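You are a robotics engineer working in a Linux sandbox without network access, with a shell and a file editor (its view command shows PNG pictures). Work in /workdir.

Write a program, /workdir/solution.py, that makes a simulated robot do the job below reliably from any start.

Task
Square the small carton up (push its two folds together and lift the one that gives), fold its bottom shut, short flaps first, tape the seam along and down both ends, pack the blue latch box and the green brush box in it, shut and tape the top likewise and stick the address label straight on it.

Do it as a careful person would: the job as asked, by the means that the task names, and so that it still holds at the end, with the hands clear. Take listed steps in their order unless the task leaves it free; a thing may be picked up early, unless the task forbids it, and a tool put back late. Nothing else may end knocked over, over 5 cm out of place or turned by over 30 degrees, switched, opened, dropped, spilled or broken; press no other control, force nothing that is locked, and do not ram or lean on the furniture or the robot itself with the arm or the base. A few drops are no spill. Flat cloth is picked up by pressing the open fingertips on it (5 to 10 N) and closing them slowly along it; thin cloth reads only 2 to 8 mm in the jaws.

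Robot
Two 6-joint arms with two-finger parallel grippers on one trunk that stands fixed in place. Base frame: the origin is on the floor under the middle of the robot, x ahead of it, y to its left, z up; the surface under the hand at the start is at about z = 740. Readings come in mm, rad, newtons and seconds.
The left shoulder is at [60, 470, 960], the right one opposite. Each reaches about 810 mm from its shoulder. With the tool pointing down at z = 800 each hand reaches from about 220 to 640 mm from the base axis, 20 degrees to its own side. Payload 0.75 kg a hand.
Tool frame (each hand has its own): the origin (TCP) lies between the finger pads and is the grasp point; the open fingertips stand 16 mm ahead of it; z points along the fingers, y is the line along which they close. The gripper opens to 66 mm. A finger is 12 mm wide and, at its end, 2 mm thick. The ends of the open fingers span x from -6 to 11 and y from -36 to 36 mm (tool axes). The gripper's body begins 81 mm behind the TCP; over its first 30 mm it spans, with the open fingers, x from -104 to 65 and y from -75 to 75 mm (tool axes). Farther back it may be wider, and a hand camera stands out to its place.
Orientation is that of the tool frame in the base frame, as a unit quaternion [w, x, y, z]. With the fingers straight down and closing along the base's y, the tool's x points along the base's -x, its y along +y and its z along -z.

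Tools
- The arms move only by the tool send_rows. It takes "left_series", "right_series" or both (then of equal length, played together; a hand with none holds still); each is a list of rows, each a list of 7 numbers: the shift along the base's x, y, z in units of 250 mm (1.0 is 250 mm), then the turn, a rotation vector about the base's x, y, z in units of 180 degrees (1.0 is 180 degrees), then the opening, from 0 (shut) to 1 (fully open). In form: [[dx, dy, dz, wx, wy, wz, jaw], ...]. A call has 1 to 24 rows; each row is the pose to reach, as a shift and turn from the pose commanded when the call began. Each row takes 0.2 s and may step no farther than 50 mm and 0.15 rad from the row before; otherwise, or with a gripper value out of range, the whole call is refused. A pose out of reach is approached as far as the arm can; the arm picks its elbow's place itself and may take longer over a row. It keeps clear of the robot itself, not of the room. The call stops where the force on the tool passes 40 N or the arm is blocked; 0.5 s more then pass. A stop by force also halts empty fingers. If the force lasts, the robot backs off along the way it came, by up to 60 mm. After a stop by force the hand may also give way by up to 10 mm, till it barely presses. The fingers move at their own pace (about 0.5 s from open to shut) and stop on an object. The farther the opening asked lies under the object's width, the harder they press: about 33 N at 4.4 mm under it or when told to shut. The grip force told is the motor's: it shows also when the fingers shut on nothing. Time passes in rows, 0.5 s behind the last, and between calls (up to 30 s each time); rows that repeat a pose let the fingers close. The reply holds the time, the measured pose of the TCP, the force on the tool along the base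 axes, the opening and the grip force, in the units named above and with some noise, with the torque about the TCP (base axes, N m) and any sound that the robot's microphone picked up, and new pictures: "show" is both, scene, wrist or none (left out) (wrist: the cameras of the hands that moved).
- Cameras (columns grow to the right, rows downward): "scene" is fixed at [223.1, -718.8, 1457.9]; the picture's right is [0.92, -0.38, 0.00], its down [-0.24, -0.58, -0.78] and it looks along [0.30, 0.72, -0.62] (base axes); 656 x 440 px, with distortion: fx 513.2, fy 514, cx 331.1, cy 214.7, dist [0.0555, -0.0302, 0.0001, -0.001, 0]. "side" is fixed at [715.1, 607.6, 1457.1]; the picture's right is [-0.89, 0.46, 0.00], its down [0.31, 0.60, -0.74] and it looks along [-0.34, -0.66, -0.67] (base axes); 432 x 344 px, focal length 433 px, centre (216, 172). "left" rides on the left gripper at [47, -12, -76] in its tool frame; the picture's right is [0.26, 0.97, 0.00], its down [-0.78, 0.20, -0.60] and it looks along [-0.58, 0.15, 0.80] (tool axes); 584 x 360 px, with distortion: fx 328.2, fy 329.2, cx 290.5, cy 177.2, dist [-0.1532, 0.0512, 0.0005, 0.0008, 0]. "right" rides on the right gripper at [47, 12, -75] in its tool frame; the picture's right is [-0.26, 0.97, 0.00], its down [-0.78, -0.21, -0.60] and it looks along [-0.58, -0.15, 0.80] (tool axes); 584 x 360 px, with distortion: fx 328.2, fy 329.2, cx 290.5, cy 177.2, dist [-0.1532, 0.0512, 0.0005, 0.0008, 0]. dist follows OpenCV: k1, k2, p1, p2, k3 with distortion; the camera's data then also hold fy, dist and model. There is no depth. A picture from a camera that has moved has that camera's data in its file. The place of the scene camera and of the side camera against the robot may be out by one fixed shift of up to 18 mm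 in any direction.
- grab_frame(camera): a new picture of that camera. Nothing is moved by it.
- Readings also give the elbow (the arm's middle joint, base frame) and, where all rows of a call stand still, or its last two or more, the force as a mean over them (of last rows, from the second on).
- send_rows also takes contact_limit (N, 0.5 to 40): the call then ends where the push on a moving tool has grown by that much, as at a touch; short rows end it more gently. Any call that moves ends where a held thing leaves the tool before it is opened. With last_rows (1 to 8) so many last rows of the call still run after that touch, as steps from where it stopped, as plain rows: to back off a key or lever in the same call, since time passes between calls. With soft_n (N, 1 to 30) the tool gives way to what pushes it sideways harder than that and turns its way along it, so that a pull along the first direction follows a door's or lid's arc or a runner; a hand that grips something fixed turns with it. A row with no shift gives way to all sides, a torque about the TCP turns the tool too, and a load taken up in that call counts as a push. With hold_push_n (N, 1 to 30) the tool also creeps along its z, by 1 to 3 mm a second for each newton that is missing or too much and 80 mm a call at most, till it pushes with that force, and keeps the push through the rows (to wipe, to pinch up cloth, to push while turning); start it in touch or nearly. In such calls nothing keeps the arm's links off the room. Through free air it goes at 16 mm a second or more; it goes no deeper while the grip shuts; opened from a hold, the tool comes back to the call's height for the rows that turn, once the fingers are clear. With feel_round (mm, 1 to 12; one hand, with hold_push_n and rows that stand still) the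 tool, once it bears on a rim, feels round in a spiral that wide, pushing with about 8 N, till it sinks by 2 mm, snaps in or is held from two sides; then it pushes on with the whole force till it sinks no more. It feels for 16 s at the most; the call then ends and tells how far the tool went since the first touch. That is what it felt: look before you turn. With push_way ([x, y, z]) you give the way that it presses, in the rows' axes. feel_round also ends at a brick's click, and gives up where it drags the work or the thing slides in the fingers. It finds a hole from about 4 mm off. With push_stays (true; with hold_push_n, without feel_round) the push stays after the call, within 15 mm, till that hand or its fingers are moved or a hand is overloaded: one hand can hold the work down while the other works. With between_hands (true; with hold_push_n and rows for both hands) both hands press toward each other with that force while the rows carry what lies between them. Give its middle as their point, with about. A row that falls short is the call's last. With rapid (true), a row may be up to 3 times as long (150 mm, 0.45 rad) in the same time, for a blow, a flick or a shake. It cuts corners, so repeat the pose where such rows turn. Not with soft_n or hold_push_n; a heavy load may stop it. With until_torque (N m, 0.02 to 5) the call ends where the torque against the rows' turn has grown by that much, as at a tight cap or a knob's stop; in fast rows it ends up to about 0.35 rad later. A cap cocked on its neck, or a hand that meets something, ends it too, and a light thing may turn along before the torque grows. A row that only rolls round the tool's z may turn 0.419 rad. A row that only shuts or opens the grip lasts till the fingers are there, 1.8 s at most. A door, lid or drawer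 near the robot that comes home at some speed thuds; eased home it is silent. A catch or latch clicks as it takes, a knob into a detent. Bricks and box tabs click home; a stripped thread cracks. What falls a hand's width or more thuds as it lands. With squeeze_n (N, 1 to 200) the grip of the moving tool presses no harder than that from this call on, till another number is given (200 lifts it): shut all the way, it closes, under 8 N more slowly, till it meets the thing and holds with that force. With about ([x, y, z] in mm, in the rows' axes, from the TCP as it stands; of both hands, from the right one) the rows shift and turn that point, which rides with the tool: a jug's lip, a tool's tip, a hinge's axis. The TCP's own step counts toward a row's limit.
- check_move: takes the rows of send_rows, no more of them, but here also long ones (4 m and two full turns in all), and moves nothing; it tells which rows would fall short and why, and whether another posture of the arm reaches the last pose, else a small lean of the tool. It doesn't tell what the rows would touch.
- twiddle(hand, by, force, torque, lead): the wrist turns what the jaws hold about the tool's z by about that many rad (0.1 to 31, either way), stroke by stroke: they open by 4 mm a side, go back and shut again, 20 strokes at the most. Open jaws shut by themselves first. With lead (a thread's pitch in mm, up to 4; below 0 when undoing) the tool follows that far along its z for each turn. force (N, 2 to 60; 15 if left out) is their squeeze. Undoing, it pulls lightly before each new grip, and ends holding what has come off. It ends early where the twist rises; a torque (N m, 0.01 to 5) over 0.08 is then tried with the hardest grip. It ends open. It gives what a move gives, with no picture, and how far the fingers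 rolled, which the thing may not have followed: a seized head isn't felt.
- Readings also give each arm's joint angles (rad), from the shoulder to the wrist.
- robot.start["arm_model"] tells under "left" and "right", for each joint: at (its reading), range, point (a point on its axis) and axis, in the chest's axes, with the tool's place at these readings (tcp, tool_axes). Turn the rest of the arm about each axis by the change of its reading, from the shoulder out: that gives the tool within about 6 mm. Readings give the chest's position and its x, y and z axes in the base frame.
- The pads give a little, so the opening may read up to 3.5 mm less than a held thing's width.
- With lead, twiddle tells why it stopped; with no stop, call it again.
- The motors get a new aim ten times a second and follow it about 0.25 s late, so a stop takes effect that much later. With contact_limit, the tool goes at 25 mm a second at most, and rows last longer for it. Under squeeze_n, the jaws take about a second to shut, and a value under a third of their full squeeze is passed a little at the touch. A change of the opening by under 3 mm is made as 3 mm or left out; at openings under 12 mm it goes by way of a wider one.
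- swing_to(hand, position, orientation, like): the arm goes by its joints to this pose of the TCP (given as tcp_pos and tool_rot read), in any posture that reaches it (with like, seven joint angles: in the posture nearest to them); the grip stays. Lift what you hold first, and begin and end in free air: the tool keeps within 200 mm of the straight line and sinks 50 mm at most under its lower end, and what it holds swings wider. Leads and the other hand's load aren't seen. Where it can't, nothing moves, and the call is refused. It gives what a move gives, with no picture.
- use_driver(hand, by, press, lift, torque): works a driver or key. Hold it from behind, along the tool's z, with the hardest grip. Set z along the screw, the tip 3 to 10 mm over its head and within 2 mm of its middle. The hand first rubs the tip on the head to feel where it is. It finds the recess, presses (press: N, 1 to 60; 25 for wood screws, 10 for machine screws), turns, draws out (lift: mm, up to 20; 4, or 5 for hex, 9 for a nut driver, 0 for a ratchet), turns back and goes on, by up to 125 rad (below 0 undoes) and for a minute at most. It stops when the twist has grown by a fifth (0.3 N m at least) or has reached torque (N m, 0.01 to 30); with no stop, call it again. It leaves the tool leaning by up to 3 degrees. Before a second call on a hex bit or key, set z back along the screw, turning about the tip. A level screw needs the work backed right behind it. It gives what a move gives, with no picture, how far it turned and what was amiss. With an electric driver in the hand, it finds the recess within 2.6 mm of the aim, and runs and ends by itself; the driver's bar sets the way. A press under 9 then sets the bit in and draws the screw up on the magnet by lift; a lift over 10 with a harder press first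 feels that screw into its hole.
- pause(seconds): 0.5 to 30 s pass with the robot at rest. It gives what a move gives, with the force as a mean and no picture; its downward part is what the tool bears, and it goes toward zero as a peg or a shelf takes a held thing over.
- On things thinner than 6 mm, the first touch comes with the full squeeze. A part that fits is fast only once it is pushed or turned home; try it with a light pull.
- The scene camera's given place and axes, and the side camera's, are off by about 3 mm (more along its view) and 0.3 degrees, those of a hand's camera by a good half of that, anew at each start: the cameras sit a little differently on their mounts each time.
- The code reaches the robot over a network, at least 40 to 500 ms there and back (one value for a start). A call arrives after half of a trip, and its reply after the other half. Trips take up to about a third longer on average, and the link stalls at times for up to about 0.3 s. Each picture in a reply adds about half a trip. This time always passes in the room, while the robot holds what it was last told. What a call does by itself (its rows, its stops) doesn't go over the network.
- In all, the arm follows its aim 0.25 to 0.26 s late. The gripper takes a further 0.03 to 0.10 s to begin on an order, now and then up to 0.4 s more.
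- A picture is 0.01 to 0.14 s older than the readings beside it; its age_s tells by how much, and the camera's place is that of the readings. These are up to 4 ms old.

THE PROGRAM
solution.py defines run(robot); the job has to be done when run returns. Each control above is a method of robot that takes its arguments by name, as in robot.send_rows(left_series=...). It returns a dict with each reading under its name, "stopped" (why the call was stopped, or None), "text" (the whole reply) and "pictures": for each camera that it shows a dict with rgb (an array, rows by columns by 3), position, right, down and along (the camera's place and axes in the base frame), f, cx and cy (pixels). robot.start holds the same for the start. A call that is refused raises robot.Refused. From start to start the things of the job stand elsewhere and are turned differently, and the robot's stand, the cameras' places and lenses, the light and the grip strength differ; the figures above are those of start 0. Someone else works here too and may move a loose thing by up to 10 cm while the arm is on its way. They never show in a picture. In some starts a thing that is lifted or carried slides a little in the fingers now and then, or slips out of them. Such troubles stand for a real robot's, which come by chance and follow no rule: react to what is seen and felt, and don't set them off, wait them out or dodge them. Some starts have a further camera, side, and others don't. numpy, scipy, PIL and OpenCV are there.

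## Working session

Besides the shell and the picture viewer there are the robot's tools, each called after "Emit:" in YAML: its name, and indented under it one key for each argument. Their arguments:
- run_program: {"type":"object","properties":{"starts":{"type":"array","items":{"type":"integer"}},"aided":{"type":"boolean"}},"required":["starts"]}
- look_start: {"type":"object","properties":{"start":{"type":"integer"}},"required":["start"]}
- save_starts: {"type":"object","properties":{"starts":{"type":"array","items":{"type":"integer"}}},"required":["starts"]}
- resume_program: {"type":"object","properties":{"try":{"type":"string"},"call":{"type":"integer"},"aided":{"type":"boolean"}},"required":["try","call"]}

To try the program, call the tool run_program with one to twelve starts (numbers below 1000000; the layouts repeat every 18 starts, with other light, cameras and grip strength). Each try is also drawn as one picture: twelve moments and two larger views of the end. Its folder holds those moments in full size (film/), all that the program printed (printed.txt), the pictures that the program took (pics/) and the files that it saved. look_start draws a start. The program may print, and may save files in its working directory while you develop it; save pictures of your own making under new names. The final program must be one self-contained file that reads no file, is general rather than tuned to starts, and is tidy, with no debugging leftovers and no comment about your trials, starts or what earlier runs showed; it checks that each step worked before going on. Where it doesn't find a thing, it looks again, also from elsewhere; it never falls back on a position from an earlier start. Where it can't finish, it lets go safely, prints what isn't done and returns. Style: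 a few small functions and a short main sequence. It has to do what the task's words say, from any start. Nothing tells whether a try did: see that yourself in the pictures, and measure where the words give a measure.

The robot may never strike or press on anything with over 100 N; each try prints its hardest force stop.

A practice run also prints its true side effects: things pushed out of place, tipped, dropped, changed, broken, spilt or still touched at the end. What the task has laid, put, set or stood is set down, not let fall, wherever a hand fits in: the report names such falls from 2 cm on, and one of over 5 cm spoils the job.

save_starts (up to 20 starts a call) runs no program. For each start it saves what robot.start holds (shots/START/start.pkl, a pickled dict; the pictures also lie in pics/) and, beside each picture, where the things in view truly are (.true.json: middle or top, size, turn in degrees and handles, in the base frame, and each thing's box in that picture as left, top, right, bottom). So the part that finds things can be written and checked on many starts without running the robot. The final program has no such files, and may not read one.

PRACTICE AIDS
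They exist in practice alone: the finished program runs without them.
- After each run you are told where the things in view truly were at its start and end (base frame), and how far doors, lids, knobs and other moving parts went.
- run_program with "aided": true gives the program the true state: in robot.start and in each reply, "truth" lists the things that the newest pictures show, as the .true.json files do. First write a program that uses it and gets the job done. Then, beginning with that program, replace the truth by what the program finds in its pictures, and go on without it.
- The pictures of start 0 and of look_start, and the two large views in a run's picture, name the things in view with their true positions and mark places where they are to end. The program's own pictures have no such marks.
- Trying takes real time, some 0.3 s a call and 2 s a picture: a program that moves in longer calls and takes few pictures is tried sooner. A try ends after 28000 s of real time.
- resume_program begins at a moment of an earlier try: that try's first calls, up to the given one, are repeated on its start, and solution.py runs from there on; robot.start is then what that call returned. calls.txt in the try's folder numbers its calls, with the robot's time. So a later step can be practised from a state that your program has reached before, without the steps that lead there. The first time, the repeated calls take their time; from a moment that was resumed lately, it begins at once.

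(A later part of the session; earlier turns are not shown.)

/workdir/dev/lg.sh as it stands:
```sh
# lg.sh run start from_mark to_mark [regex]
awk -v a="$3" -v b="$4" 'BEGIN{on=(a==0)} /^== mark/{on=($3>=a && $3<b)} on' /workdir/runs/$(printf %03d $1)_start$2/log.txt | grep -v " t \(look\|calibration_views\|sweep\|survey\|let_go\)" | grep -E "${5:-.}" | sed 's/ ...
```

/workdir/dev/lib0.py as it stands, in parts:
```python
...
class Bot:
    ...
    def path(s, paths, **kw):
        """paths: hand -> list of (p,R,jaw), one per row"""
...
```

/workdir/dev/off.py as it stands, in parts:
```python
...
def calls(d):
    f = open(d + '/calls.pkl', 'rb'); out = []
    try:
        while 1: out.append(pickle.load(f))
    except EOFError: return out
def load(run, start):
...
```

```bash
cd /workdir && cat dev/tools.py; cat dev/scene.py dev/layouts.py; for s in 15; do bash dev/lg.sh 45 $s 2 4; done
```

```text
import pickle, base64, time, traceback, zlib
np.set_printoptions(precision=1, suppress=True, linewidth=200)
LOG = open('log.txt', 'w'); DRY = False
def log(*a): print(*a, file=LOG, flush=True)
class Rec:
    def __init__(s, robot):
        s._r = robot; s.start = robot.start; s.Refused = robot.Refused; s.f = open('calls.pkl', 'wb'); s.n = 0; s.truth = {t['name']: t for t in robot.start.get('truth', [])}; s.last = robot.start; s.time = 0; s.body = None
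        pickle.dump(('start', {}, s.strip(robot.start), None), s.f)
    def strip(s, r): return {k: (v if k != 'pictures' else {c: {a: b for a, b in p.items() if a != 'rgb'} for c, p in v.items()}) for k, v in r.items()}
    def __getattr__(s, n):
        def f(**k):
            r = getattr(s._r, n)(**k); s.n += 1; s.last = r; s.time = r.get('time_s', s.time); b = s.body
            who = [(fr.name, fr.lineno) for fr in traceback.extract_stack(limit=9) if 'solution' in fr.filename]
            pickle.dump((n, k, s.strip(r), dict(n=s.n, who=who, cal={h: (a.offset, a.askew) for h, a in b.arm.items()})), s.f); s.f.flush()
            s.truth.update({t['name']: t for t in r.get('truth', [])})
            if r.get('stopped'): log('  #%d STOP' % s.n, r['stopped'][11:90])
            for l in r['text'].split('\n'):
                if 'heard' in l and l.replace('rip', '').strip(', ') != 'heard:': log('  #%d' % s.n, l[:60])
            return r
        return f
def cframe(T):
    A, P = [], []
    for n, d, h in (('left', vec(111.75, 0, 0), 46.7), ('right', vec(-111.75, 0, 0), 46.7), ('back', vec(0, 76.75, 0), 50.7), ('front', vec(0, -76.75, 0), 50.7)):
        w = T.get('small carton %s wall' % n if n != 'front' else 'small carton')
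        if w: A.append(d); P.append(w['centre'])
        for e, s in (('bottom', -1), ('top', 1)):
            f = T.get('small carton %s %s flap' % (n, e))
            if f: A.append(d + s * h * Z); P.append(f['pivot'])
    A, P = np.array(A), np.array(P, float)
    R = Rotation.align_vectors(P - P.mean(0), A - A.mean(0))[0].as_matrix()
    return P.mean(0) - R @ A.mean(0), R
def state(r):
    T = {t['name']: t for t in r.get('truth', [])}
    if not T or DRY: return ''
    f = lambda n: ('%d' % round(T['small carton ' + n]['now'])) if 'small carton ' + n in T else '?'
    w = f('left wall') if f('left wall') != '?' else f('right wall')
    s = 'w%s' % w + ''.join(' %s[%s]' % (e[0], ' '.join(f('%s %s flap' % (k, e)) for k in ('left', 'right', 'front', 'back'))) for e in ('bottom', 'top'))
    try:
        if w != '?' and abs(int(w) - 90) > 20: t = T['small carton']; return s + ' C(%d %d %d) h%d' % (*t['centre'], t['yaw'])
        c, R = cframe(T); return s + ' c(%.0f %.0f %.0f) h%.0f z%s' % (*c, math.degrees(math.atan2(R[1, 0], R[0, 0])) % 180, ('%+d' % round(R[2, 2]) if abs(R[2, 2]) > .9995 else R[2].round(2).tolist()))
    except Exception: return s
def iv(v): return '(' + ' '.join('%d' % round(x) for x in v) + ')'
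def caller(depth=3):
    st = [fr for fr in traceback.extract_stack(limit=12)[:-2] if 'solution' in fr.filename and fr.name not in ('shift', 'f', 'g', 'home', 'travel', 'trim', 'move', 'release')]
    return '%s:%d' % (st[-1].name, st[-1].lineno)
def spy():
    def wrap(name):
        old = getattr(Body, name)
        def g(b, *a, **k):
            r = old(b, *a, **k); hands = [a[0]] if name == 'grip' else list(a[0]) if name in ('move', 'travel') else []
            log('#%d %ds %s %s' % (b.robot.n, b.robot.time, name[0], caller()), *['%s%s e%s F%s g%.0f' % (h[0].upper(), iv(b.arm[h].where()), iv(b.arm[h].miss), iv(b.arm[h].force), b.arm[h].gap) for h in hands], state(b.robot.last))
            return r
        setattr(Body, name, g)
    for n in ('move', 'travel', 'grip'): wrap(n)
    G = globals(); old_match = G['match']
    def g(views, guess):
        thing, seen = old_match(views, guess); T = B0.robot.truth; k = thing.kind
        t = T.get({'blue box': 'blue latch box', 'green box': 'green brush box', 'label': 'address label', 'tape gun': 'yellow tape gun', 'leaflet': 'carton leaflet'}.get(k.name))
        log('   SEE', k.name, 'guess', iv(guess.place), '->', thing.place, thing.angles if len(thing.angles) else '', seen, '%.2f %d' % agreement(views, k.colours, solids_of(thing)), t and ('true', t['centre'], t['yaw'], t.get('tilt')) or state(B0.robot.last))
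        return thing, seen
    if not DRY: G['match'] = g
def pack_thing(t): return dict(centre=t.centre, heading=t.heading, half=t.half, kind=t.kind and [n for n in KINDS if globals()[n] is t.kind][0], angles=t.angles)
def unpack_thing(d): return Thing(**dict(d, kind=d['kind'] and globals()[d['kind']]))
KINDS = 'BLUE GREEN LABEL GUN LEAFLET LYING INVERTED UPRIGHT'.split()
def mark(b, name, step):
    st = dict(n=b.robot.n, step=step, truth=b.robot.truth, arms={h: dict(a.__dict__) for h, a in b.arm.items()}, things={k: pack_thing(t) for k, t in b.things.items()}, found={k: pack_thing(t) for k, t in b.found.items()},
              other={k: v for k, v in b.__dict__.items() if k in ('front', 'edge')}, places={k: pack_thing(v) for k, v in b.__dict__.items() if k in ('work', 'packing')})
    pickle.dump(st, open('mark_%s.pkl' % name, 'wb')); log('== mark', name, 'call', b.robot.n, JOB[step][0] if step < len(JOB) else 'end')
def begin(robot):
    global B0
    spy(); rec = Rec(robot)
    if not RESUME: b = B0 = rec.body = Body(rec); return b, 0
    p = robot.start['left_tcp_pos'] + robot.start['right_tcp_pos'] if isinstance(robot.start['left_tcp_pos'], list) else np.r_[robot.start['left_tcp_pos'], robot.start['right_tcp_pos']]
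    sts = pickle.loads(zlib.decompress(base64.b64decode(RESUME)))
    st = min(sts, key=lambda s: np.abs(np.r_[s['arms']['left']['reading'][0], s['arms']['right']['reading'][0]] - p).sum())
    b = B0 = rec.body = Body.__new__(Body); b.robot, b.heard, b.arm = rec, '', {}
    for h in HANDS: b.arm[h] = Arm.__new__(Arm); b.arm[h].__dict__.update(st['arms'][h]); setattr(b, h, b.arm[h])
    b.things, b.found = ({k: unpack_thing(d) for k, d in st[n].items()} for n in ('things', 'found'))
    b.__dict__.update(st['other']); b.__dict__.update({k: unpack_thing(d) for k, d in st['places'].items()}); rec.n = st['n']; rec.truth = {**st['truth'], **rec.truth}
    return b, st['step']
def run(robot):
    b, first = begin(robot)
    try:
        for i in range(first, min(LAST + 1, len(JOB))):
            if i > first: b.wait(.5); mark(b, str(i), i)
            if DRY: robot.tag = str(i)
            for b.tries in range(TRIES):
                try: JOB[i][1](b); break
                except Failed as e:
                    log('FAILED', JOB[i][0], ':', e)
                    if not DRY: b.robot.grab_frame(camera='scene')
                    if b.tries == TRIES - 1: return
                    let_go(b)
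            if i == 0: log('cal', *[np.degrees(a.offset) for a in b.arm.values()], b.front, b.edge)
            if i == 1: log('plan', b.work.place, b.packing.place)
            if not DRY: b.robot.grab_frame(camera='scene')
        b.wait(.5); mark(b, str(i + 1), i + 1); log('DONE')
    except Exception:
        log(traceback.format_exc())
        if DRY: raise
import glob,pickle,numpy as np,cv2
from layouts import layout
EDGE={0:(188,468),1:(240,476),2:(188,220),3:(176,472),4:(296,320),5:(240,480),7:(176,316),9:(244,380),10:(240,268),13:(240,468),14:(246,316),17:(290,424)}
def truths(n):
    L=layout(n%18)
    for d in glob.glob('/workdir/runs/044_start%d'%(n%18)):
        f=open(d+'/calls.pkl','rb')
        try:
            while 1:
                for t in pickle.load(f)[2].get('truth',[]): L[t['name']]=t
        except EOFError: pass
    return L
def scene(S,b,n):
    L=truths(n); b.front,b.edge=EDGE.get(n,(245,420)); g=lambda k:np.r_[L[k]['centre'][:2],L[k]['yaw']]; N=lambda *a:S.note(b,S.made(*a))
    N(S.LYING,g('small carton'),[2])
    for k,name in((S.BLUE,'blue latch box'),(S.GREEN,'green brush box'),(S.LABEL,'address label')): N(k,g(name)+(0,0,90))
    x=g('yellow tape gun') if 'yellow tape gun' in L else np.array([470,-510,10.]); N(S.GUN,np.r_[S.placed(S.vec(141.5,-50.5,0),*x)[:2],x[2]])
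    N(S.LEAFLET,g('carton leaflet') if 'carton leaflet' in L else np.array([820 if n==4 else 760,-200,-90.]))
def draw(S,b,n,old,pts):
    im=np.full((380,600,3),255,np.uint8); px=lambda p:(int(250-p[1]*.5),int(430-p[0]*.5))
    cv2.rectangle(im,px((b.front,b.edge)),px((900,-900)),(240,225,210),-1)
    for p in pts: cv2.circle(im,px(p),1,(0,0,255) if p[2]<790 else (180,180,255),-1)
    for T,w in((old,1),(b.things,2)):
        for k,t in T.items(): cv2.polylines(im,[cv2.convexHull(np.array([px(p) for p in t.points()]))],True,{'blue box':(255,0,0),'green box':(0,160,0),'carton':(40,120,190)}.get(k,(60,60,60)),w)
    cv2.putText(im,str(n),(5,20),0,.7,(0,0,0),2); return im
import json,glob,numpy as np,cv2,pickle
def layout(s):
    T={}
    for f in glob.glob('/workdir/shots/%d/pics/*.true.json'%s):
        for t in json.load(open(f))['things']: T[t['name']]=t
    return T
if __name__=='__main__':
    ims=[]
    for s in range(18):
        T=layout(s); im=np.full((330,460,3),255,np.uint8); k=0.36
        px=lambda x,y:(int(200-y*k),int(325-x*k))
        def rect(c,sz,yaw,col,off=(0,0)):
            a=np.radians(yaw); R=np.array([[np.cos(a),-np.sin(a)],[np.sin(a),np.cos(a)]])
            P=[np.array(c[:2])+R@(np.array([i*sz[0]/2,j*sz[1]/2])+off) for i,j in((1,1),(1,-1),(-1,-1),(-1,1))]
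            cv2.polylines(im,[np.array([px(*p) for p in P])],True,col,2)
        for y in(470,-470): cv2.circle(im,px(60,y),5,(0,0,0),-1); cv2.circle(im,px(60,y),int(600*k),(200,200,200),1)
        cv2.line(im,px(170,600),px(170,-800),(120,120,120),1); cv2.line(im,px(0,0),px(900,0),(220,220,220),1)
        o='%2d'%s
        for n,col in(('small carton',(40,120,190)),('blue latch box',(255,0,0)),('green brush box',(0,160,0)),('label feeder',(0,0,0)),('yellow tape gun',(0,200,230)),('carton leaflet',(150,0,150))):
            if n not in T: o+=' | %s -'%n[:5]; continue
            t=T[n]; o+=' | %s %d %d %d'%(n[:5],*t['centre'][:2],t['yaw'])
            if n=='small carton': rect(t['centre'],(370,254),t['yaw'],col,(75,0))
            else: rect(t['centre'],t['size'],t['yaw'],col)
        cv2.putText(im,str(s),(5,20),0,0.7,(0,0,0),2); ims.append(im); print(o)
    cv2.imwrite('/workdir/tmp/a.png',cv2.resize(np.vstack([np.hstack(ims[i:i+6]) for i in(0,6,12)]),None,fx=.72,fy=.72,interpolation=cv2.INTER_AREA))
== mark 2 call 75 square the carton up
   SEE carton guess (448 -60 -91) -> [447.7 -59.4 -90.8] [2.5] True 0.99 1253 w2
#78 231s t drag:1147 R(445 -136 788) e(-1 -2 -5) F(-3 -1 -1) g66 w2
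#79 233s m drag:1148 R(443 -138 751) e(-4 -3 -2) F(-6 -6 13) g66 w2
#80 236s m drag:1149 R(458 -187 751) e(-3 4 -2) F(2 5 13) g66 w2
#81 238s m drag:1150 R(461 -189 791) e(0 2 -2) F(5 4 -1) g66 w2
   SEE carton guess (460 -107 -91) -> [ 474.4 -106.3  -96.5] [3.4] True 0.99 1127 w2
#84 250s t drag:1147 R(463 -182 789) e(-3 -1 -5) F(2 1 -2) g66 w2
#85 252s m drag:1148 R(461 -183 751) e(-5 -2 -2) F(-6 -4 16) g66 w2
#86 255s m drag:1149 R(435 -183 751) e(2 -2 -1) F(-1 -3 5) g66 w2
#87 257s m drag:1150 R(433 -179 791) e(0 1 -2) F(4 5 -1) g66 w2
   SEE carton guess (450 -106 -96) -> [ 448.8 -106.8  -97.3] [2.2] True 0.99 1393 w2
#90 269s t raise_fold:1171 L(463 17 823) e(-2 -1 3) F(-2 2 0) g0 R(419 -345 822) e(-2 2 -5) F(0 1 -2) g66 w2
#91 271s m raise_fold:1172 L(467 15 760) e(2 -1 5) F(4 -3 0) g0 R(418 -343 762) e(-2 2 -3) F(-2 -1 0) g66 w2
#95 277s m raise_fold:1175 L(463 17 741) e(-1 1 1) F(-4 6 7) g0 R(417 -347 747) e(-4 -1 -2) F(-5 -4 17) g66 w2
#96 279s m raise_fold:1177 L(465 14 741) e(2 3 1) F(-4 7 7) g0 R(423 -338 757) e(1 1 1) F(0 -1 -1) g66 w2
#97 280s m keep_level:1159 R(422 -338 754) e(0 1 -1) F(-1 0 -1) g66 w2
#98 282s m keep_level:1159 R(423 -339 757) e(1 0 1) F(-2 -1 -1) g66 w2
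#99 283s m keep_level:1159 R(421 -339 756) e(-1 0 1) F(2 0 -2) g66 w2
#100 285s m raise_fold:1179 L(465 6 741) e(2 2 1) F(5 6 6) g0 R(422 -331 757) e(0 3 2) F(-2 -5 0) g66 w2
#101 286s m keep_level:1159 R(423 -332 757) e(0 1 3) F(-3 -6 0) g66 w2
#102 287s m keep_level:1159 R(423 -332 755) e(0 1 2) F(-2 -6 1) g66 w2
#103 289s m keep_level:1159 R(423 -333 755) e(0 1 1) F(0 -5 0) g66 w2
#104 290s m raise_fold:1181 L(463 4 741) e(0 0 1) F(1 19 4) g0 R(423 -333 755) e(1 1 1) F(-5 -16 -1) g66 w2
#105 293s m raise_fold:1183 L(463 4 741) e(0 0 1) F(1 18 4) g0 R(426 -328 790) e(3 2 5) F(3 -14 2) g66 w16
#106 295s m raise_fold:1186 L(463 4 741) e(0 0 1) F(-4 9 4) g0 R(425 -314 825) e(0 -1 2) F(1 -5 2) g66 w29
#107 298s m raise_fold:1186 L(463 4 741) e(0 -1 1) F(-4 9 3) g0 R(427 -288 859) e(-1 2 4) F(0 -4 1) g66 w46
#108 300s m raise_fold:1186 L(463 4 741) e(0 -1 1) F(-4 9 2) g0 R(431 -257 882) e(-1 2 4) F(0 -2 0) g66 w61
#109 302s m raise_fold:1186 L(463 3 741) e(0 -1 1) F(-3 9 3) g0 R(437 -221 897) e(0 3 4) F(3 -1 1) g66 w77 c(444 -122 815) h84 z[0.09 1.0 0.01]
#110 304s m raise_fold:1186 L(463 4 741) e(0 0 1) F(-5 9 3) g0 R(443 -188 901) e(2 -3 3) F(-4 -6 -2) g66 w90 c(448 -106 820) h84
#111 306s m bend_walls:1196 R(444 -190 898) e(2 -3 8) F(2 1 4) g66 w89 c(447 -107 818) h85
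#112 308s m bend_walls:1198 L(466 34 774) e(-1 0 -6) F(5 -3 -2) g0 w89 c(447 -107 818) h85
#113 312s t bend_walls:1200 L(311 370 998) e(0 0 -2) F(0 2 -1) g66 w89 c(447 -107 818) h85
#114 317s m bend_walls:1201 R(457 -80 846) e(2 -2 4) F(4 3 0) g66 w39
#116 324s m bend_walls:1202 R(442 -190 912) e(1 -3 2) F(1 0 -1) g66 w39
#117 326s m bend_walls:1203 R(443 -189 957) e(2 -2 2) F(6 4 2) g66 w39
   SEE carton guess (449 -107 -97) -> [ 448.8 -106.8  -97.3] [90.] False 0.41 0 w39
   SEE carton guess (419 -157 -97) -> [ 405.6 -151.9  -95.5] [93.2] False 0.81 168 w39
   SEE carton guess (449 -107 -97) -> [ 434.2 -107.   -88.9] [90.1] False 0.37 175 w39
   SEE carton guess (429 -187 -90) -> [ 436.4 -187.1  -87.6] [89.8] False 0.89 280 w39
   SEE carton guess (449 -107 -97) -> [454.4 -86.5 -97. ] [86.3] False 0.37 329 w? c(447 -162 774) h90 z[0.55 0.83 0.13]
   SEE carton guess (419 -167 -111) -> [ 428.4 -173.4 -108. ] [87.4] False 0.80 224 w? c(447 -162 774) h90 z[0.55 0.83 0.13]
FAILED square the carton up : the carton is not to be seen as it should be
#125 340s g let_go:1520 L(310 370 999) e(0 0 -1) F(0 -1 0) g66 w39 C(448 -101 742) h-95
#126 342s g let_go:1520 R(348 -177 1195) e(-1 -4 1) F(3 0 2) g66 w39 C(448 -101 742) h-95
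#127 344s m let_go:1521 L(309 370 1076) e(-1 0 -4) F(1 0 -2) g66 R(349 -175 1263) e(3 0 -6) F(5 3 4) g66 w? b[? ? ? 0] c(443 -159 791) h84 z[0.77 0.64 -0.0]
   SEE carton guess (449 -107 -97) -> [ 448.8 -106.8  -97.3] [90.] False 0.41 0 w39
   SEE carton guess (429 -157 -97) -> [ 429.2 -152.6  -96. ] [92.7] False 0.79 126 w39
   SEE carton guess (449 -107 -97) -> [ 433.9 -107.5  -88.2] [89.9] False 0.37 196 w39
   SEE carton guess (409 -187 -97) -> [ 431.2 -193.2  -95.8] [86.9] False 0.84 245 w39
   SEE carton guess (449 -107 -97) -> [453.4 -94.9 -96.8] [88.1] False 0.40 364 w39 C(448 -101 742) h-95
   SEE carton guess (419 -177 -111) -> [ 428.  -178.5 -108.1] [89.9] False 0.80 203 w39 C(448 -101 742) h-95
FAILED square the carton up : the carton is not to be seen as it should be
```

```bash
cd /workdir && bash dev/lg.sh 45 13 2 4
```

```text
== mark 2 call 74 square the carton up
   SEE carton guess (441 -61 -91) -> [439.7 -60.7 -90.5] [2.2] True 0.99 1610 w2
#77 239s t drag:1147 R(438 -136 790) e(-1 -1 -3) F(-2 -3 -2) g66 w2
#78 241s m drag:1148 R(435 -139 752) e(-4 -3 -1) F(-4 -4 16) g66 w2
#79 244s m drag:1149 R(450 -175 752) e(-3 6 -1) F(-1 3 10) g65 w2
#80 246s m drag:1150 R(452 -180 788) e(-1 0 -4) F(2 2 0) g66 w2
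   SEE carton guess (452 -97 -91) -> [453.5 -95.8 -89.1] [2.6] True 0.99 1442 w2
#85 262s t raise_fold:1171 L(452 29 823) e(0 -1 3) F(-2 2 0) g0 R(458 -337 824) e(-1 0 -3) F(-5 -1 -2) g66 w2
#86 264s m raise_fold:1172 L(453 26 759) e(1 -3 3) F(0 0 0) g0 R(458 -336 762) e(-1 0 -3) F(-4 0 -1) g66 w2
#88 268s m raise_fold:1175 L(451 29 739) e(-1 1 -1) F(-4 3 6) g0 R(457 -337 747) e(-3 -1 -2) F(-4 -1 14) g65 w2
#89 270s m raise_fold:1177 L(453 23 740) e(1 1 0) F(0 0 0) g0 R(460 -329 754) e(1 0 -2) F(0 1 -1) g66 w2
#90 271s m keep_level:1159 R(461 -329 756) e(2 0 -1) F(0 0 -2) g66 w2
#91 273s m keep_level:1159 R(461 -329 756) e(1 0 0) F(4 0 0) g66 w2
#92 274s m keep_level:1159 R(461 -328 756) e(2 1 1) F(4 1 -1) g66 w2
#93 276s m raise_fold:1179 L(452 17 740) e(0 1 0) F(-7 10 2) g0 R(460 -321 757) e(1 3 2) F(-1 -5 1) g66 w2
#94 278s m keep_level:1159 R(461 -321 757) e(1 3 2) F(-3 -5 0) g66 w2
#95 279s m keep_level:1159 R(461 -321 756) e(1 2 3) F(1 -6 1) g66 w2
#96 281s m raise_fold:1181 L(453 16 741) e(1 0 0) F(2 15 0) g0 R(461 -321 757) e(1 3 3) F(-2 -17 1) g66 w2
#97 282s m keep_level:1159 R(461 -321 756) e(2 3 4) F(1 -17 5) g66 w2
#98 285s m raise_fold:1183 L(453 16 740) e(1 0 0) F(1 16 -1) g0 R(461 -318 787) e(1 2 1) F(3 -14 2) g66 w14
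#99 288s m raise_fold:1186 L(452 16 740) e(0 0 0) F(-1 5 2) g0 R(460 -305 823) e(1 -2 0) F(-1 -6 0) g66 w27
#100 290s m raise_fold:1186 L(452 16 740) e(0 0 0) F(-1 4 0) g0 R(460 -281 856) e(1 -1 2) F(-4 -7 1) g66 w44
#101 293s m raise_fold:1186 L(452 16 740) e(0 0 0) F(0 5 2) g0 R(459 -247 882) e(1 2 4) F(-2 -3 0) g66 w61
#102 295s m raise_fold:1186 L(452 16 740) e(0 -1 0) F(0 5 2) g0 R(459 -210 897) e(1 3 4) F(2 -2 3) g66 w77 c(458 -109 812) h92
#103 297s m raise_fold:1186 L(452 16 740) e(1 0 0) F(-3 7 1) g0 R(458 -175 902) e(1 -1 4) F(1 -6 1) g66 w90 c(459 -92 820) h91
#104 300s m bend_walls:1196 R(459 -177 899) e(1 0 9) F(-3 -2 5) g66 w89 c(459 -93 818) h92
#105 301s m bend_walls:1198 L(453 45 780) e(1 -1 0) F(5 -4 -1) g0 w89 c(459 -93 818) h92
#106 305s t bend_walls:1200 L(310 372 1002) e(0 2 2) F(-2 0 -2) g66 w89 c(459 -93 818) h92
#107 310s m bend_walls:1201 R(459 -68 855) e(3 -1 13) F(-11 -12 2) g66 w135
#109 317s m bend_walls:1202 R(457 -177 909) e(0 -1 -2) F(1 0 -2) g66 w82 c(458 -107 815) h92
#110 319s m bend_walls:1203 R(458 -177 954) e(1 0 -1) F(8 6 3) g66 w82 c(458 -107 815) h92
   SEE carton guess (454 -96 -89) -> [452.9 -91.4 -88.9] [77.5] True 0.99 532 w82 c(458 -107 818) h92
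#113 329s t square_up:1216 R(458 -206 927) e(1 -2 0) F(2 1 1) g66 w82 c(458 -107 818) h92
#114 331s m bend_walls:1196 R(459 -203 897) e(1 2 11) F(3 3 13) g66 w84 c(459 -106 818) h92
#116 338s m bend_walls:1201 R(468 -43 854) e(12 -1 38) F(8 3 24) g65 w135
#118 346s m bend_walls:1202 R(458 -172 908) e(1 0 -2) F(3 2 1) g66 w90 c(456 -85 819) h92
#119 348s m bend_walls:1203 R(457 -173 955) e(0 -1 0) F(-6 -4 -4) g66 w90 c(456 -85 819) h92
   SEE carton guess (453 -91 -89) -> [ 452.  -109.4  -88.6] [97.] False 0.99 420 w90 c(456 -85 819) h92
   SEE carton guess (443 -91 -89) -> [ 452.  -109.6  -88.7] [97.1] False 0.99 413 w90 c(456 -85 819) h92
   SEE carton guess (453 -91 -89) -> [450.9 -91.4 -88.9] [89.6] True 0.99 896 w90 c(456 -85 819) h92
== mark 3 call 125 stand it on its head
#127 370s t stand_up:1233 R(308 -91 919) e(-1 3 2) F(1 2 -1) g66 w90 c(456 -85 819) h92
#129 374s m stand_up:1235 R(409 -93 895) e(0 0 0) F(0 3 -2) g66 w90 c(456 -85 819) h92
#130 376s g stand_up:1236 R(409 -93 896) e(0 0 1) F(0 1 0) g3 w90 c(456 -85 819) h91
#132 388s m stand_up:1240 R(316 -123 926) e(-2 -1 -3) F(0 0 -2) g3 w88 c(371 -64 878) h137
#134 391s m stand_up:1243 R(319 -120 913) e(2 1 5) F(0 1 6) g3 w88 c(376 -61 866) h137
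#135 393s g stand_up:1244 R(319 -120 912) e(1 1 5) F(2 2 0) g40 w88 c(376 -61 866) h137
#136 396s m stand_up:1246 R(319 -122 1027) e(1 -1 0) F(1 1 0) g40 w88 c(376 -61 866) h137
   SEE carton guess (370 -65 137) -> [372.7 -67.7 137.7] [89.2 -0.9  0.3  0.3  3.4] True 0.92 2380 w88 c(376 -61 866) h137
```

```bash
cd /workdir && bash dev/lg.sh 45 13 4 6 | head -42; python3 - <<'E'
import sys; sys.path.insert(0,'dev')
import off
C=off.calls('runs/045_start13')
for t in C[150][2]['truth']:
    if 'wall' in t['name'] or 'left bottom' in t['name']: print({k:v for k,v in t.items() if k!='box'})
E
```

```text
== mark 4 call 141 open the bottom out
#142 410s t splay:1258 L(399 14 1013) e(0 2 0) F(5 -5 3) g60 R(347 -150 1012) e(0 -2 -1) F(-4 -3 -3) g59 w88 c(376 -61 866) h137
#145 415s m splay:1260 L(399 13 960) e(1 0 -1) F(1 -2 0) g60 R(348 -147 960) e(1 2 -1) F(1 1 -1) g59 w88 c(376 -61 866) h137
#146 417s m splay:1261 L(399 13 960) e(1 0 -1) F(-1 2 0) g2 R(348 -147 961) e(1 1 0) F(0 0 -1) g2 w87 b[0 0 1 1] c(374 -62 867) h138
#147 419s m splay:1263 L(398 13 967) e(0 1 -2) F(-3 4 -4) g2 R(347 -147 967) e(0 1 -2) F(-4 -2 -4) g2 w88 c(374 -61 874) h138
#148 421s m splay:1264 L(397 14 960) e(1 -1 -1) F(2 -3 1) g2 R(343 -144 960) e(0 1 -1) F(2 2 2) g2 w87 b[0 0 1 0] c(372 -60 866) h137
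#149 425s m splay:1266 L(427 47 934) e(3 3 3) F(-6 5 1) g3 R(319 -169 935) e(3 5 3) F(0 0 -1) g3 w86 b[0 0 -66 -67] c(374 -56 866) h137
#151 429s m splay:1268 L(418 37 950) e(2 1 1) F(2 -1 0) g2 R(324 -163 949) e(1 3 0) F(-2 -1 1) g2 w86 b[0 0 -41 -42] c(372 -57 867) h137
#152 431s m splay:1269 L(417 36 949) e(0 0 0) F(0 0 -1) g33 R(325 -162 950) e(1 4 1) F(1 0 -1) g33 w86 b[0 0 -35 -36] c(372 -57 866) h137
#153 434s m splay:1270 L(420 41 1045) e(0 1 0) F(4 -4 2) g33 R(320 -170 1046) e(0 0 0) F(-2 -2 -3) g33 w86 b[0 0 -35 -36] c(372 -57 866) h137
   SEE carton guess (370 -65 137) -> [367.5 -63.1 137.3] [ 87.5 -35.5  -0.5 -33.1   1.7] True 0.94 3325 w86 b[0 0 -35 -36] c(372 -57 866) h137
== mark 5 call 158 fold the bottom shut
#159 445s t crease:1281 L(286 13 1015) e(1 -1 0) F(4 -7 2) g66 w86 b[0 0 -35 -36] c(372 -57 866) h137
#160 447s m crease:1283 L(286 15 956) e(2 1 1) F(-3 5 -4) g66 w86 b[0 0 -35 -36] c(372 -57 866) h137
#161 449s g crease:1284 L(286 14 956) e(2 0 1) F(2 -3 2) g2 w86 b[0 -4 -35 -36] c(379 -55 867) h140
#162 451s m crease:1285 L(287 13 956) e(0 1 1) F(1 -1 0) g2 w86 b[0 -4 -35 -36] c(380 -56 867) h140
#163 454s t crease:1287 R(491 -176 1003) e(-1 -1 0) F(-6 -3 -4) g66 w86 b[0 -4 -35 -36] c(380 -56 867) h140
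#164 455s m crease:1292 R(491 -174 959) e(-1 1 -4) F(-6 -4 -5) g66 w86 b[0 -4 -35 -36] c(380 -56 867) h140
#165 460s m crease:1293 R(449 -132 874) e(-1 3 3) F(4 4 3) g66 w87 b[130 -4 -35 -36] c(382 -54 866) h141
  #166 STOP row 2 (right hand): the held thing left the tool; the commanded pose is now the
#166 462s g crease:1294 R(453 -136 873) e(0 0 0) F(-2 -2 -2) g16 w85 b[163 -3 -35 -36] c(381 -56 868) h141
#168 466s g crease:1290 L(287 14 956) e(0 1 1) F(-1 1 0) g66 w85 b[163 -1 -35 -36] c(381 -56 868) h141
#169 468s m crease:1291 L(248 47 1003) e(0 1 0) F(2 -5 2) g66 w85 b[163 -1 -35 -36] c(381 -55 868) h141
#170 470s m crease:1292 L(248 47 961) e(0 2 -2) F(2 0 -1) g66 w85 b[163 -1 -35 -36] c(381 -55 868) h141
#171 475s m crease:1293 L(300 -5 914) e(9 -9 43) F(1 -1 28) g66 w85 b[162 81 -35 -36] c(385 -62 866) h141
FAILED fold the bottom shut : a short flap does not fold in
#173 477s g let_go:1520 L(300 -4 914) e(9 -9 43) F(1 -1 28) g66 w85 b[162 82 -35 -36] c(385 -62 866) h141
#174 479s g let_go:1520 R(452 -135 873) e(0 0 0) F(0 1 1) g28 w88 b[148 121 -35 -36] c(383 -60 866) h142
#175 481s m let_go:1521 L(290 7 950) e(0 1 0) F(2 -4 2) g66 R(451 -135 949) e(-2 1 -4) F(5 4 2) g28 w88 b[99 66 -35 -35] c(379 -56 866) h141
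#177 492s t crease:1281 L(287 14 1012) e(0 1 -3) F(-1 3 -2) g66 w88 b[99 66 -35 -35] c(379 -56 866) h141
#179 496s m crease:1283 L(288 13 956) e(0 1 1) F(-4 5 -2) g66 w88 b[99 66 -35 -35] c(379 -56 866) h141
#180 498s g crease:1284 L(288 12 957) e(0 0 2) F(0 0 -1) g0 w88 b[99 66 -35 -35] c(379 -56 866) h141
FAILED fold the bottom shut : the short flap is not in the fingers
{'name': 'small carton back wall', 'centre': [319.0, -110.0, 866.0], 'moves': 'turns', 'axis': [0.0, 0.0, 1.0], 'pivot': [239.0, -35.0, 866.0], 'now': 93.4, 'shut_open': [90.0, 0.0]}
{'name': 'small carton left bottom flap', 'centre': [457.0, -131.0, 951.0], 'handles': [[440.0, -148.0, 981.0]], 'moves': 'turns', 'axis': [-0.71, -0.7, 0.0], 'pivot': [457.0, -131.0, 913.0], 'now': 0.0, 'shut_open': [90.0, 0.0]}
{'name': 'small carton left wall', 'centre': [457.0, -131.0, 866.0], 'moves': 'turns', 'axis': [0.0, 0.0, 1.0], 'pivot': [402.0, -183.0, 866.0], 'now': 86.6, 'shut_open': [90.0, 0.0]}
{'name': 'small carton right wall', 'centre': [290.0, 19.0, 866.0], 'moves': 'turns', 'axis': [0.0, 0.0, 1.0], 'pivot': [345.0, 70.0, 866.0], 'now': 86.6, 'shut_open': [90.0, 0.0]}
```

```bash
cd /workdir && cat > dev/series.py <<'E'
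import sys; sys.path.insert(0,'/workdir/dev')
import pickle
def calls(d):
    f = open(d + '/calls.pkl', 'rb'); out = []
    try:
        while 1: out.append(pickle.load(f))
    except EOFError: return out
if __name__=='__main__':
    run, name = int(sys.argv[1]), sys.argv[3]
    for s in sys.argv[2].split(','):
        last=None; o=[]
        for n,k,r,x in calls('/workdir/runs/%03d_start%s'%(run,s)):
            T={t['name']:t for t in r.get('truth',[])}
            t=T.get('small carton '+name)
            if t and 'time_s' in r and (last is None or abs(t['now']-last)>.25): last=t['now']; o.append('%d:%.1f'%(r['time_s'],last))
        print(s,' '.join(o))
E
python3 dev/series.py 45 13,8,17,6 'left wall'; bash dev/lg.sh 45 6 2 4 | cut -c1-150 | head -60
```

```text
13 0:2.0 285:13.7 288:27.0 290:44.0 293:61.1 295:76.7 297:90.2 300:89.2 310:135.0 314:111.5 317:82.4 331:83.5 335:122.4 338:135.1 342:118.4 346:90.4 376:90.1 382:88.5 391:87.9 417:87.4 419:87.7 421:87.1 425:86.4 429:85.7 449:86.3 460:86.8 462:85.4 475:84.6 477:84.9 479:87.5 481:87.8
8 0:2.0 256:14.6 259:27.2 261:44.5 263:60.8 265:76.4 267:90.2 269:88.4 279:135.0 282:108.6 286:80.6 327:80.9 359:81.2 361:80.4 388:79.0 390:79.7 402:76.3 404:76.8 405:77.2 407:78.0
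17 0:2.0 237:13.9 239:26.1 241:44.0 244:59.7 246:76.0 248:90.1 250:88.3 260:135.0 263:109.4 267:81.6 339:81.2 340:80.8 345:79.7 349:78.6 368:79.0 378:77.5 380:78.3 392:72.4 393:72.9 395:73.3 397:74.9
6 0:2.0 325:3.2 326:3.6 327:2.3 329:12.2 331:26.2 333:42.1 335:59.1 337:76.5 339:90.5 341:88.8 346:88.5 354:135.0 357:115.4 361:82.7 405:81.9
== mark 2 call 97 square the carton up
   SEE carton guess (373 -116 -64) -> [ 371.9 -115.6  -63.8] [2.9] True 0.99 1365 w2 C(375 -117 742) h-64
#100 265s t drag:1147 R(404 -184 791) e(-1 -1 -3) F(-1 -1 0) g66 w2 C(375 -117 742) h-64
#101 267s m drag:1148 R(401 -187 754) e(-4 -4 1) F(-7 -4 16) g66 w2 C(375 -116 742) h-64
#102 271s m drag:1149 R(436 -85 754) e(5 -7 1) F(-2 -7 12) g66 w2 C(411 -15 742) h-64
#103 272s m drag:1150 R(431 -78 791) e(0 0 -2) F(5 6 -1) g66 w2 C(410 -14 742) h-64
   SEE carton guess (396 -20 -64) -> [406.7 -13.5 -63.7] [3.] True 0.99 1442 w2 C(410 -14 742) h-64
#106 285s t drag:1147 R(441 -82 791) e(1 -2 -3) F(4 4 0) g66 w2 C(410 -14 742) h-64
#107 287s m drag:1148 R(438 -84 754) e(-2 -4 1) F(-5 -6 13) g66 w2 C(413 -12 742) h-64
#108 289s m drag:1149 R(437 -109 754) e(-3 5 2) F(-1 3 8) g66 w2 C(411 -36 743) h-64
#109 291s m drag:1150 R(438 -114 789) e(-2 0 -4) F(5 4 0) g66 w2 C(411 -39 742) h-64
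   SEE carton guess (407 -37 -64) -> [407.6 -37.6 -63.9] [2.9] True 0.99 1414 w2 C(411 -39 742) h-64
#114 307s t raise_fold:1171 L(353 76 817) e(1 0 -3) F(2 -1 -1) g0 R(515 -255 826) e(-1 -1 -1) F(-7 -2 -1) g66 w2 C(411 -39 742) h-64
#115 309s m raise_fold:1172 L(353 74 753) e(0 0 -2) F(0 0 -1) g0 R(511 -253 763) e(-4 -1 -2) F(-5 -2 0) g66 w2 C(411 -39 742) h-64
#117 312s m raise_fold:1175 L(353 74 741) e(0 1 1) F(0 -1 2) g0 R(514 -254 750) e(-2 -2 1) F(-7 -3 20) g65 w2 C(411 -39 742) h-64
  #118 STOP row 4 (left hand): the force on the tool passed its limit at 40 N (the readings
#118 313s m raise_fold:1177 L(355 71 743) e(0 0 0) F(-1 -1 0) g0 R(512 -249 752) e(0 0 0) F(-1 0 1) g66 w2 C(411 -39 742) h-64
#119 315s m keep_level:1159 R(510 -251 752) e(-2 -2 -5) F(1 0 -1) g66 w2 C(411 -39 742) h-64
#120 316s m keep_level:1159 R(511 -250 757) e(-1 -1 -6) F(4 0 -1) g66 w2 C(411 -39 742) h-64
#121 317s m keep_level:1159 R(510 -251 757) e(-2 -1 -7) F(7 2 -2) g66 w2 C(411 -39 742) h-64
#122 318s m raise_fold:1179 L(358 66 741) e(0 1 -2) F(-1 3 2) g0 R(502 -240 756) e(-7 4 -9) F(2 -1 -3) g66 w2 C(409 -35 742) h-64
#123 320s m keep_level:1159 R(502 -240 760) e(-7 4 -7) F(2 -2 0) g66 w2 C(409 -35 743) h-64
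#124 321s m keep_level:1159 R(503 -239 760) e(-6 4 -6) F(8 0 -2) g66 w2 C(410 -35 743) h-64
#125 322s m keep_level:1159 R(503 -239 761) e(-6 5 -4) F(-5 -5 0) g66 w2 C(410 -35 743) h-64
#126 323s m raise_fold:1181 L(358 64 742) e(0 -1 -1) F(-7 14 1) g0 R(503 -239 760) e(-6 4 -5) F(12 -10 -1) g66 w2 C(410 -36 743) h-64
#127 325s m keep_level:1159 R(503 -239 760) e(-6 4 -4) F(4 -14 -1) g66 w3 C(410 -36 742) h-64
#128 326s m keep_level:1159 R(503 -239 761) e(-6 5 -2) F(0 -16 0) g66 w4 C(410 -36 742) h-64
#129 327s m keep_level:1159 R(504 -239 757) e(-5 5 -4) F(0 -15 -1) g66 w2 C(410 -36 742) h-64
#130 329s m raise_fold:1183 L(360 61 742) e(1 -1 2) F(-6 14 5) g0 R(507 -238 783) e(-1 0 -3) F(8 -14 1) g66 w12 C(412 -38 742) h-64
#131 331s m raise_fold:1186 L(359 62 742) e(1 -1 2) F(-2 5 6) g0 R(502 -227 820) e(0 -4 -3) F(6 -4 -1) g66 w26 C(412 -38 743) h-64
#132 333s m raise_fold:1186 L(359 63 741) e(1 0 1) F(-2 3 4) g0 R(492 -205 854) e(1 -3 -1) F(1 -5 2) g66 w42 C(413 -37 742) h-63
#133 335s m raise_fold:1186 L(359 63 741) e(1 0 1) F(-3 3 4) g0 R(478 -174 882) e(0 -1 4) F(4 -4 6) g66 w59 C(412 -37 742) h-63
#134 337s m raise_fold:1186 L(359 63 741) e(1 0 1) F(-3 3 6) g0 R(460 -139 899) e(-2 3 6) F(-4 -6 2) g66 w76 c(421 -54 813) h117
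#135 339s m raise_fold:1186 L(359 63 741) e(1 0 1) F(-3 5 6) g0 R(444 -107 904) e(-1 -1 5) F(-2 -6 3) g66 w90 c(414 -38 820) h118
#136 341s m bend_walls:1196 R(446 -109 900) e(0 0 10) F(0 0 11) g66 w89 c(415 -40 818) h117
#137 343s m bend_walls:1198 L(343 94 773) e(-2 4 -7) F(0 1 0) g0 w89 c(415 -40 818) h118
#139 349s t bend_walls:1200 L(307 372 995) e(-3 2 -5) F(-1 -1 -1) g66 w88 c(415 -40 818) h118
#140 354s m bend_walls:1201 R(403 -14 857) e(6 -3 14) F(-7 -13 5) g65 w135 C(422 -41 742) h-63
#142 361s m bend_walls:1202 R(444 -111 904) e(-1 -2 -6) F(4 4 0) g66 w83 c(422 -55 815) h117
#143 362s m bend_walls:1203 R(445 -111 950) e(-1 -2 -6) F(0 0 -1) g66 w83 c(422 -55 815) h117
   SEE carton guess (408 -38 -64) -> [409.  -36.8 -61.5] [90.] False 0.80 112 w83 c(422 -55 818) h117
   SEE carton guess (408 -68 -71) -> [412.3 -40.2 -63.3] [80.] False 0.99 476 w83 c(422 -55 818) h117
   SEE carton guess (408 -38 -64) -> [424.4 -65.1 -63.4] [90.9] True 0.98 1421 w83 c(422 -55 818) h117
== mark 3 call 149 stand it on its head
#152 383s t stand_up:1233 R(295 -127 913) e(-2 0 -4) F(-1 1 -3) g66 w83 c(422 -55 818) h117
#154 387s m stand_up:1235 R(387 -83 895) e(1 -2 -1) F(1 0 -2) g66 w83 c(422 -55 818) h117
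#155 389s g stand_up:1236 R(387 -84 896) e(1 -2 0) F(0 -1 0) g3 w83 c(422 -55 818) h117
#158 401s m stand_up:1240 R(290 -124 925) e(2 -3 -3) F(0 2 -1) g3 w83 c(353 -77 880) h134
#161 405s m stand_up:1243 R(288 -122 910) e(0 -1 3) F(3 3 3) g3 w82 c(351 -74 866) h135
#162 407s g stand_up:1244 R(287 -122 910) e(0 0 3) F(0 1 0) g40 w82 c(351 -74 866) h135
#163 409s m stand_up:1246 R(287 -123 1031) e(-1 -2 4) F(-2 -3 -3) g40 w82 c(351 -74 866) h135
   SEE carton guess (340 -65 137) -> [349.8 -74.5 138.6] [81.  -1.7  0.1 -1.7  2.7] False 0.75 2310 w82 c(351 -74 866) h135
   SEE carton guess (350 -75 137) -> [349.8 -74.5 138.6] [81.1 -1.9  0.1 -1.6  2.5] False 0.75 2324 w82 c(351 -74 866) h135
   SEE carton guess (340 -65 137) -> [346.6 -71.3 138.2] [81.4 -0.4  2.3  4.6  2.4] False 0.62 2170 w82 c(350 -74 866) h135
   SEE carton guess (350 -75 144) -> [347.  -70.4 138.5] [81.5  2.4  2.7  4.2  2.1] False 0.63 2135 w82 c(350 -74 866) h135
   SEE carton guess (340 -65 137) -> [357.3 -78.2 135.2] [76.5  9.8  5.6  2.5  7.9] False 0.36 1456 w82 c(350 -75 866) h134
   SEE carton guess (350 -65 123) -> [359.  -76.3 133. ] [77.4 -0.   5.1 -0.3  7.1] False 0.34 1533 w82 c(350 -75 866) h134
FAILED stand it on its head : the carton is not to be seen as it should be
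#175 431s g let_go:1520 L(245 232 1169) e(-2 2 -6) F(1 -2 0) g66 w82 c(350 -75 866) h134
#176 432s g let_go:1520 R(117 -289 1177) e(-6 -5 1) F(0 -2 0) g65 w82 c(350 -75 866) h134
```

```bash
cd /workdir && bash dev/lg.sh 45 11 0 3 | cut -c1-190 | tail -32; python3 - <<'E'
import sys; sys.path.insert(0,'dev')
import numpy as np
from series import calls
C=calls('runs/045_start6')
for i in (116,117,118,119): print(i, np.degrees(C[i][2]['left_joint angles']).round(0), C[i][2]['left_contact_force'], C[i][2]['stopped'])
last=None
for n,k,r,x in C:
    T={t['name']:t for t in r.get('truth',[])}
    t=T.get('address label')
    if t and (last is None or np.abs(np.array(t['centre'])-last).max()>2): last=np.array(t['centre']); print(x and x['n'], x and x['who'][-4:], t['centre'], t['yaw'], T.get('label feeder',{}).get('centre'))
E
```

```text
   SEE blue box guess (404 51 6) -> [415.5  51.5   6.6]  False 0.80 154 (true [419.0 52.0 760.0] 96.0 0)
#92 236s m approach:740 L(413 52 883) e(-1 1 -3) F(0 -2 0) g66 w2 C(425 -144 742) h-80
   SEE blue box guess (414 51 6) -> [413.6  51.2   5.9]  True 0.90 273 (true [419.0 52.0 760.0] 96.0 0)
FAILED make room : the blue box does not stay where it is seen
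#96 241s g let_go:1520 L(412 52 891) e(-2 0 -5) F(-3 4 -2) g66 w2 C(425 -144 742) h-80
#97 242s g let_go:1520 R(304 -366 999) e(0 0 0) F(0 0 0) g66 w2 C(425 -144 742) h-80
#98 244s m let_go:1521 L(414 51 973) e(0 0 -4) F(3 -6 2) g66 R(307 -366 1076) e(3 0 -4) F(1 0 0) g66 w2 C(425 -144 742) h-80
#101 257s t approach:731 L(413 49 827) e(-1 -2 1) F(-4 4 -1) g66 w2 C(425 -144 742) h-80
   SEE blue box guess (414 51 6) -> [415.6  51.9   7.2]  False 0.82 154 (true [419.0 52.0 760.0] 96.0 0)
   SEE blue box guess (414 51 6) -> [415.6  51.9   7.2]  False 0.82 154 (true [419.0 52.0 760.0] 96.0 0)
   SEE blue box guess (404 51 6) -> [415.6  51.9   7.1]  False 0.82 154 (true [419.0 52.0 760.0] 96.0 0)
#107 265s m approach:740 L(415 52 886) e(2 1 0) F(6 -5 0) g66 w2 C(425 -144 742) h-80
   SEE blue box guess (414 51 6) -> [413.5  51.    5.9]  True 0.91 273 (true [419.0 52.0 760.0] 96.0 0)
#110 270s t approach:731 L(416 51 833) e(2 1 7) F(-7 6 0) g66 w2 C(425 -144 742) h-80
   SEE blue box guess (413 51 6) -> [415.6  51.6   6.6]  False 0.82 154 (true [419.0 52.0 760.0] 96.0 0)
   SEE blue box guess (413 51 6) -> [415.6  51.6   6.6]  False 0.82 154 (true [419.0 52.0 760.0] 96.0 0)
   SEE blue box guess (403 51 6) -> [415.6  51.6   6.6]  False 0.81 154 (true [419.0 52.0 760.0] 96.0 0)
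#116 278s m approach:740 L(414 51 883) e(0 0 -3) F(-2 2 -2) g66 w2 C(425 -144 742) h-80
   SEE blue box guess (413 51 6) -> [413.5  51.4   5.8]  True 0.91 273 (true [419.0 52.0 760.0] 96.0 0)
#119 284s t approach:731 L(414 51 833) e(1 -1 7) F(-7 6 -1) g66 w2 C(425 -144 742) h-80
   SEE blue box guess (414 51 6) -> [415.5  51.7   6.8]  False 0.84 154 (true [419.0 52.0 760.0] 96.0 0)
   SEE blue box guess (414 51 6) -> [415.5  51.7   6.8]  False 0.84 154 (true [419.0 52.0 760.0] 96.0 0)
   SEE blue box guess (404 51 6) -> [415.6  51.7   6.8]  False 0.84 154 (true [419.0 52.0 760.0] 96.0 0)
#125 292s m approach:740 L(414 51 889) e(0 0 3) F(-6 7 -2) g66 w2 C(425 -144 742) h-80
   SEE blue box guess (414 51 6) -> [413.7  50.9   6. ]  True 0.91 280 (true [419.0 52.0 760.0] 96.0 0)
#128 297s t approach:731 L(414 48 832) e(0 -3 6) F(0 -1 0) g66 w2 C(425 -144 742) h-80
   SEE blue box guess (414 51 6) -> [415.5  51.7   6.5]  False 0.80 154 (true [419.0 52.0 760.0] 96.0 0)
   SEE blue box guess (414 51 6) -> [415.5  51.7   6.5]  False 0.80 154 (true [419.0 52.0 760.0] 96.0 0)
   SEE blue box guess (404 51 6) -> [415.5  51.7   6.5]  False 0.80 154 (true [419.0 52.0 760.0] 96.0 0)
#133 304s m approach:740 L(414 51 878) e(0 0 -8) F(10 -10 0) g66 w2 C(425 -144 742) h-80
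   SEE blue box guess (414 51 6) -> [413.6  51.    5.8]  True 0.90 280 (true [419.0 52.0 760.0] 96.0 0)
FAILED make room : the blue box does not stay where it is seen
116 [ 48.  32.   0. 118. 142.  14. -57.] [1.2, 0.9, 0.2] None
117 [ 48.  34.   0. 118. 146.  16. -62.] [-0.4, -0.9, 2.0] None
118 [ 48.  34.   0. 117. 144.  15. -59.] [-0.7, -1.1, 0.4] stopped in row 4 (left hand): the force on the tool passed its limit at 40 N (the readings are from after the stop); the commanded pose is now the measured one
119 [ 48.  34.   0. 117. 144.  15. -60.] [0.5, -0.9, 0.2] None
None None [581.0, 147.0, 815.0] -83.0 [607.0, 150.0, 777.0]
82 [('g', 1590), ('travel', 385), ('play', 322), ('f', 1553)] [600.0, 158.0, 830.0] -90.0 [614.0, 158.0, 777.0]
83 [('g', 1590), ('move', 345), ('play', 322), ('f', 1553)] [605.0, 160.0, 830.0] -93.0 [619.0, 159.0, 777.0]
84 [('carry_box', 1100), ('trim', 403), ('play', 322), ('f', 1553)] [611.0, 162.0, 830.0] -96.0 [626.0, 161.0, 777.0]
85 [('carry_box', 1100), ('trim', 403), ('play', 322), ('f', 1553)] [614.0, 164.0, 830.0] -98.0 [629.0, 163.0, 777.0]
88 [('g', 1590), ('move', 345), ('play', 322), ('f', 1553)] [595.0, 167.0, 837.0] -100.0 [629.0, 163.0, 777.0]
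89 [('g', 1590), ('move', 345), ('play', 322), ('f', 1553)] [592.0, 164.0, 832.0] -100.0 [629.0, 163.0, 777.0]
92 [('release', 306), ('g', 1590), ('grip', 295), ('f', 1553)] [577.0, 152.0, 818.0] -112.0 [632.0, 162.0, 777.0]
93 [('g', 1590), ('move', 345), ('play', 322), ('f', 1553)] [559.0, 95.0, 774.0] -171.0 [632.0, 162.0, 777.0]
```

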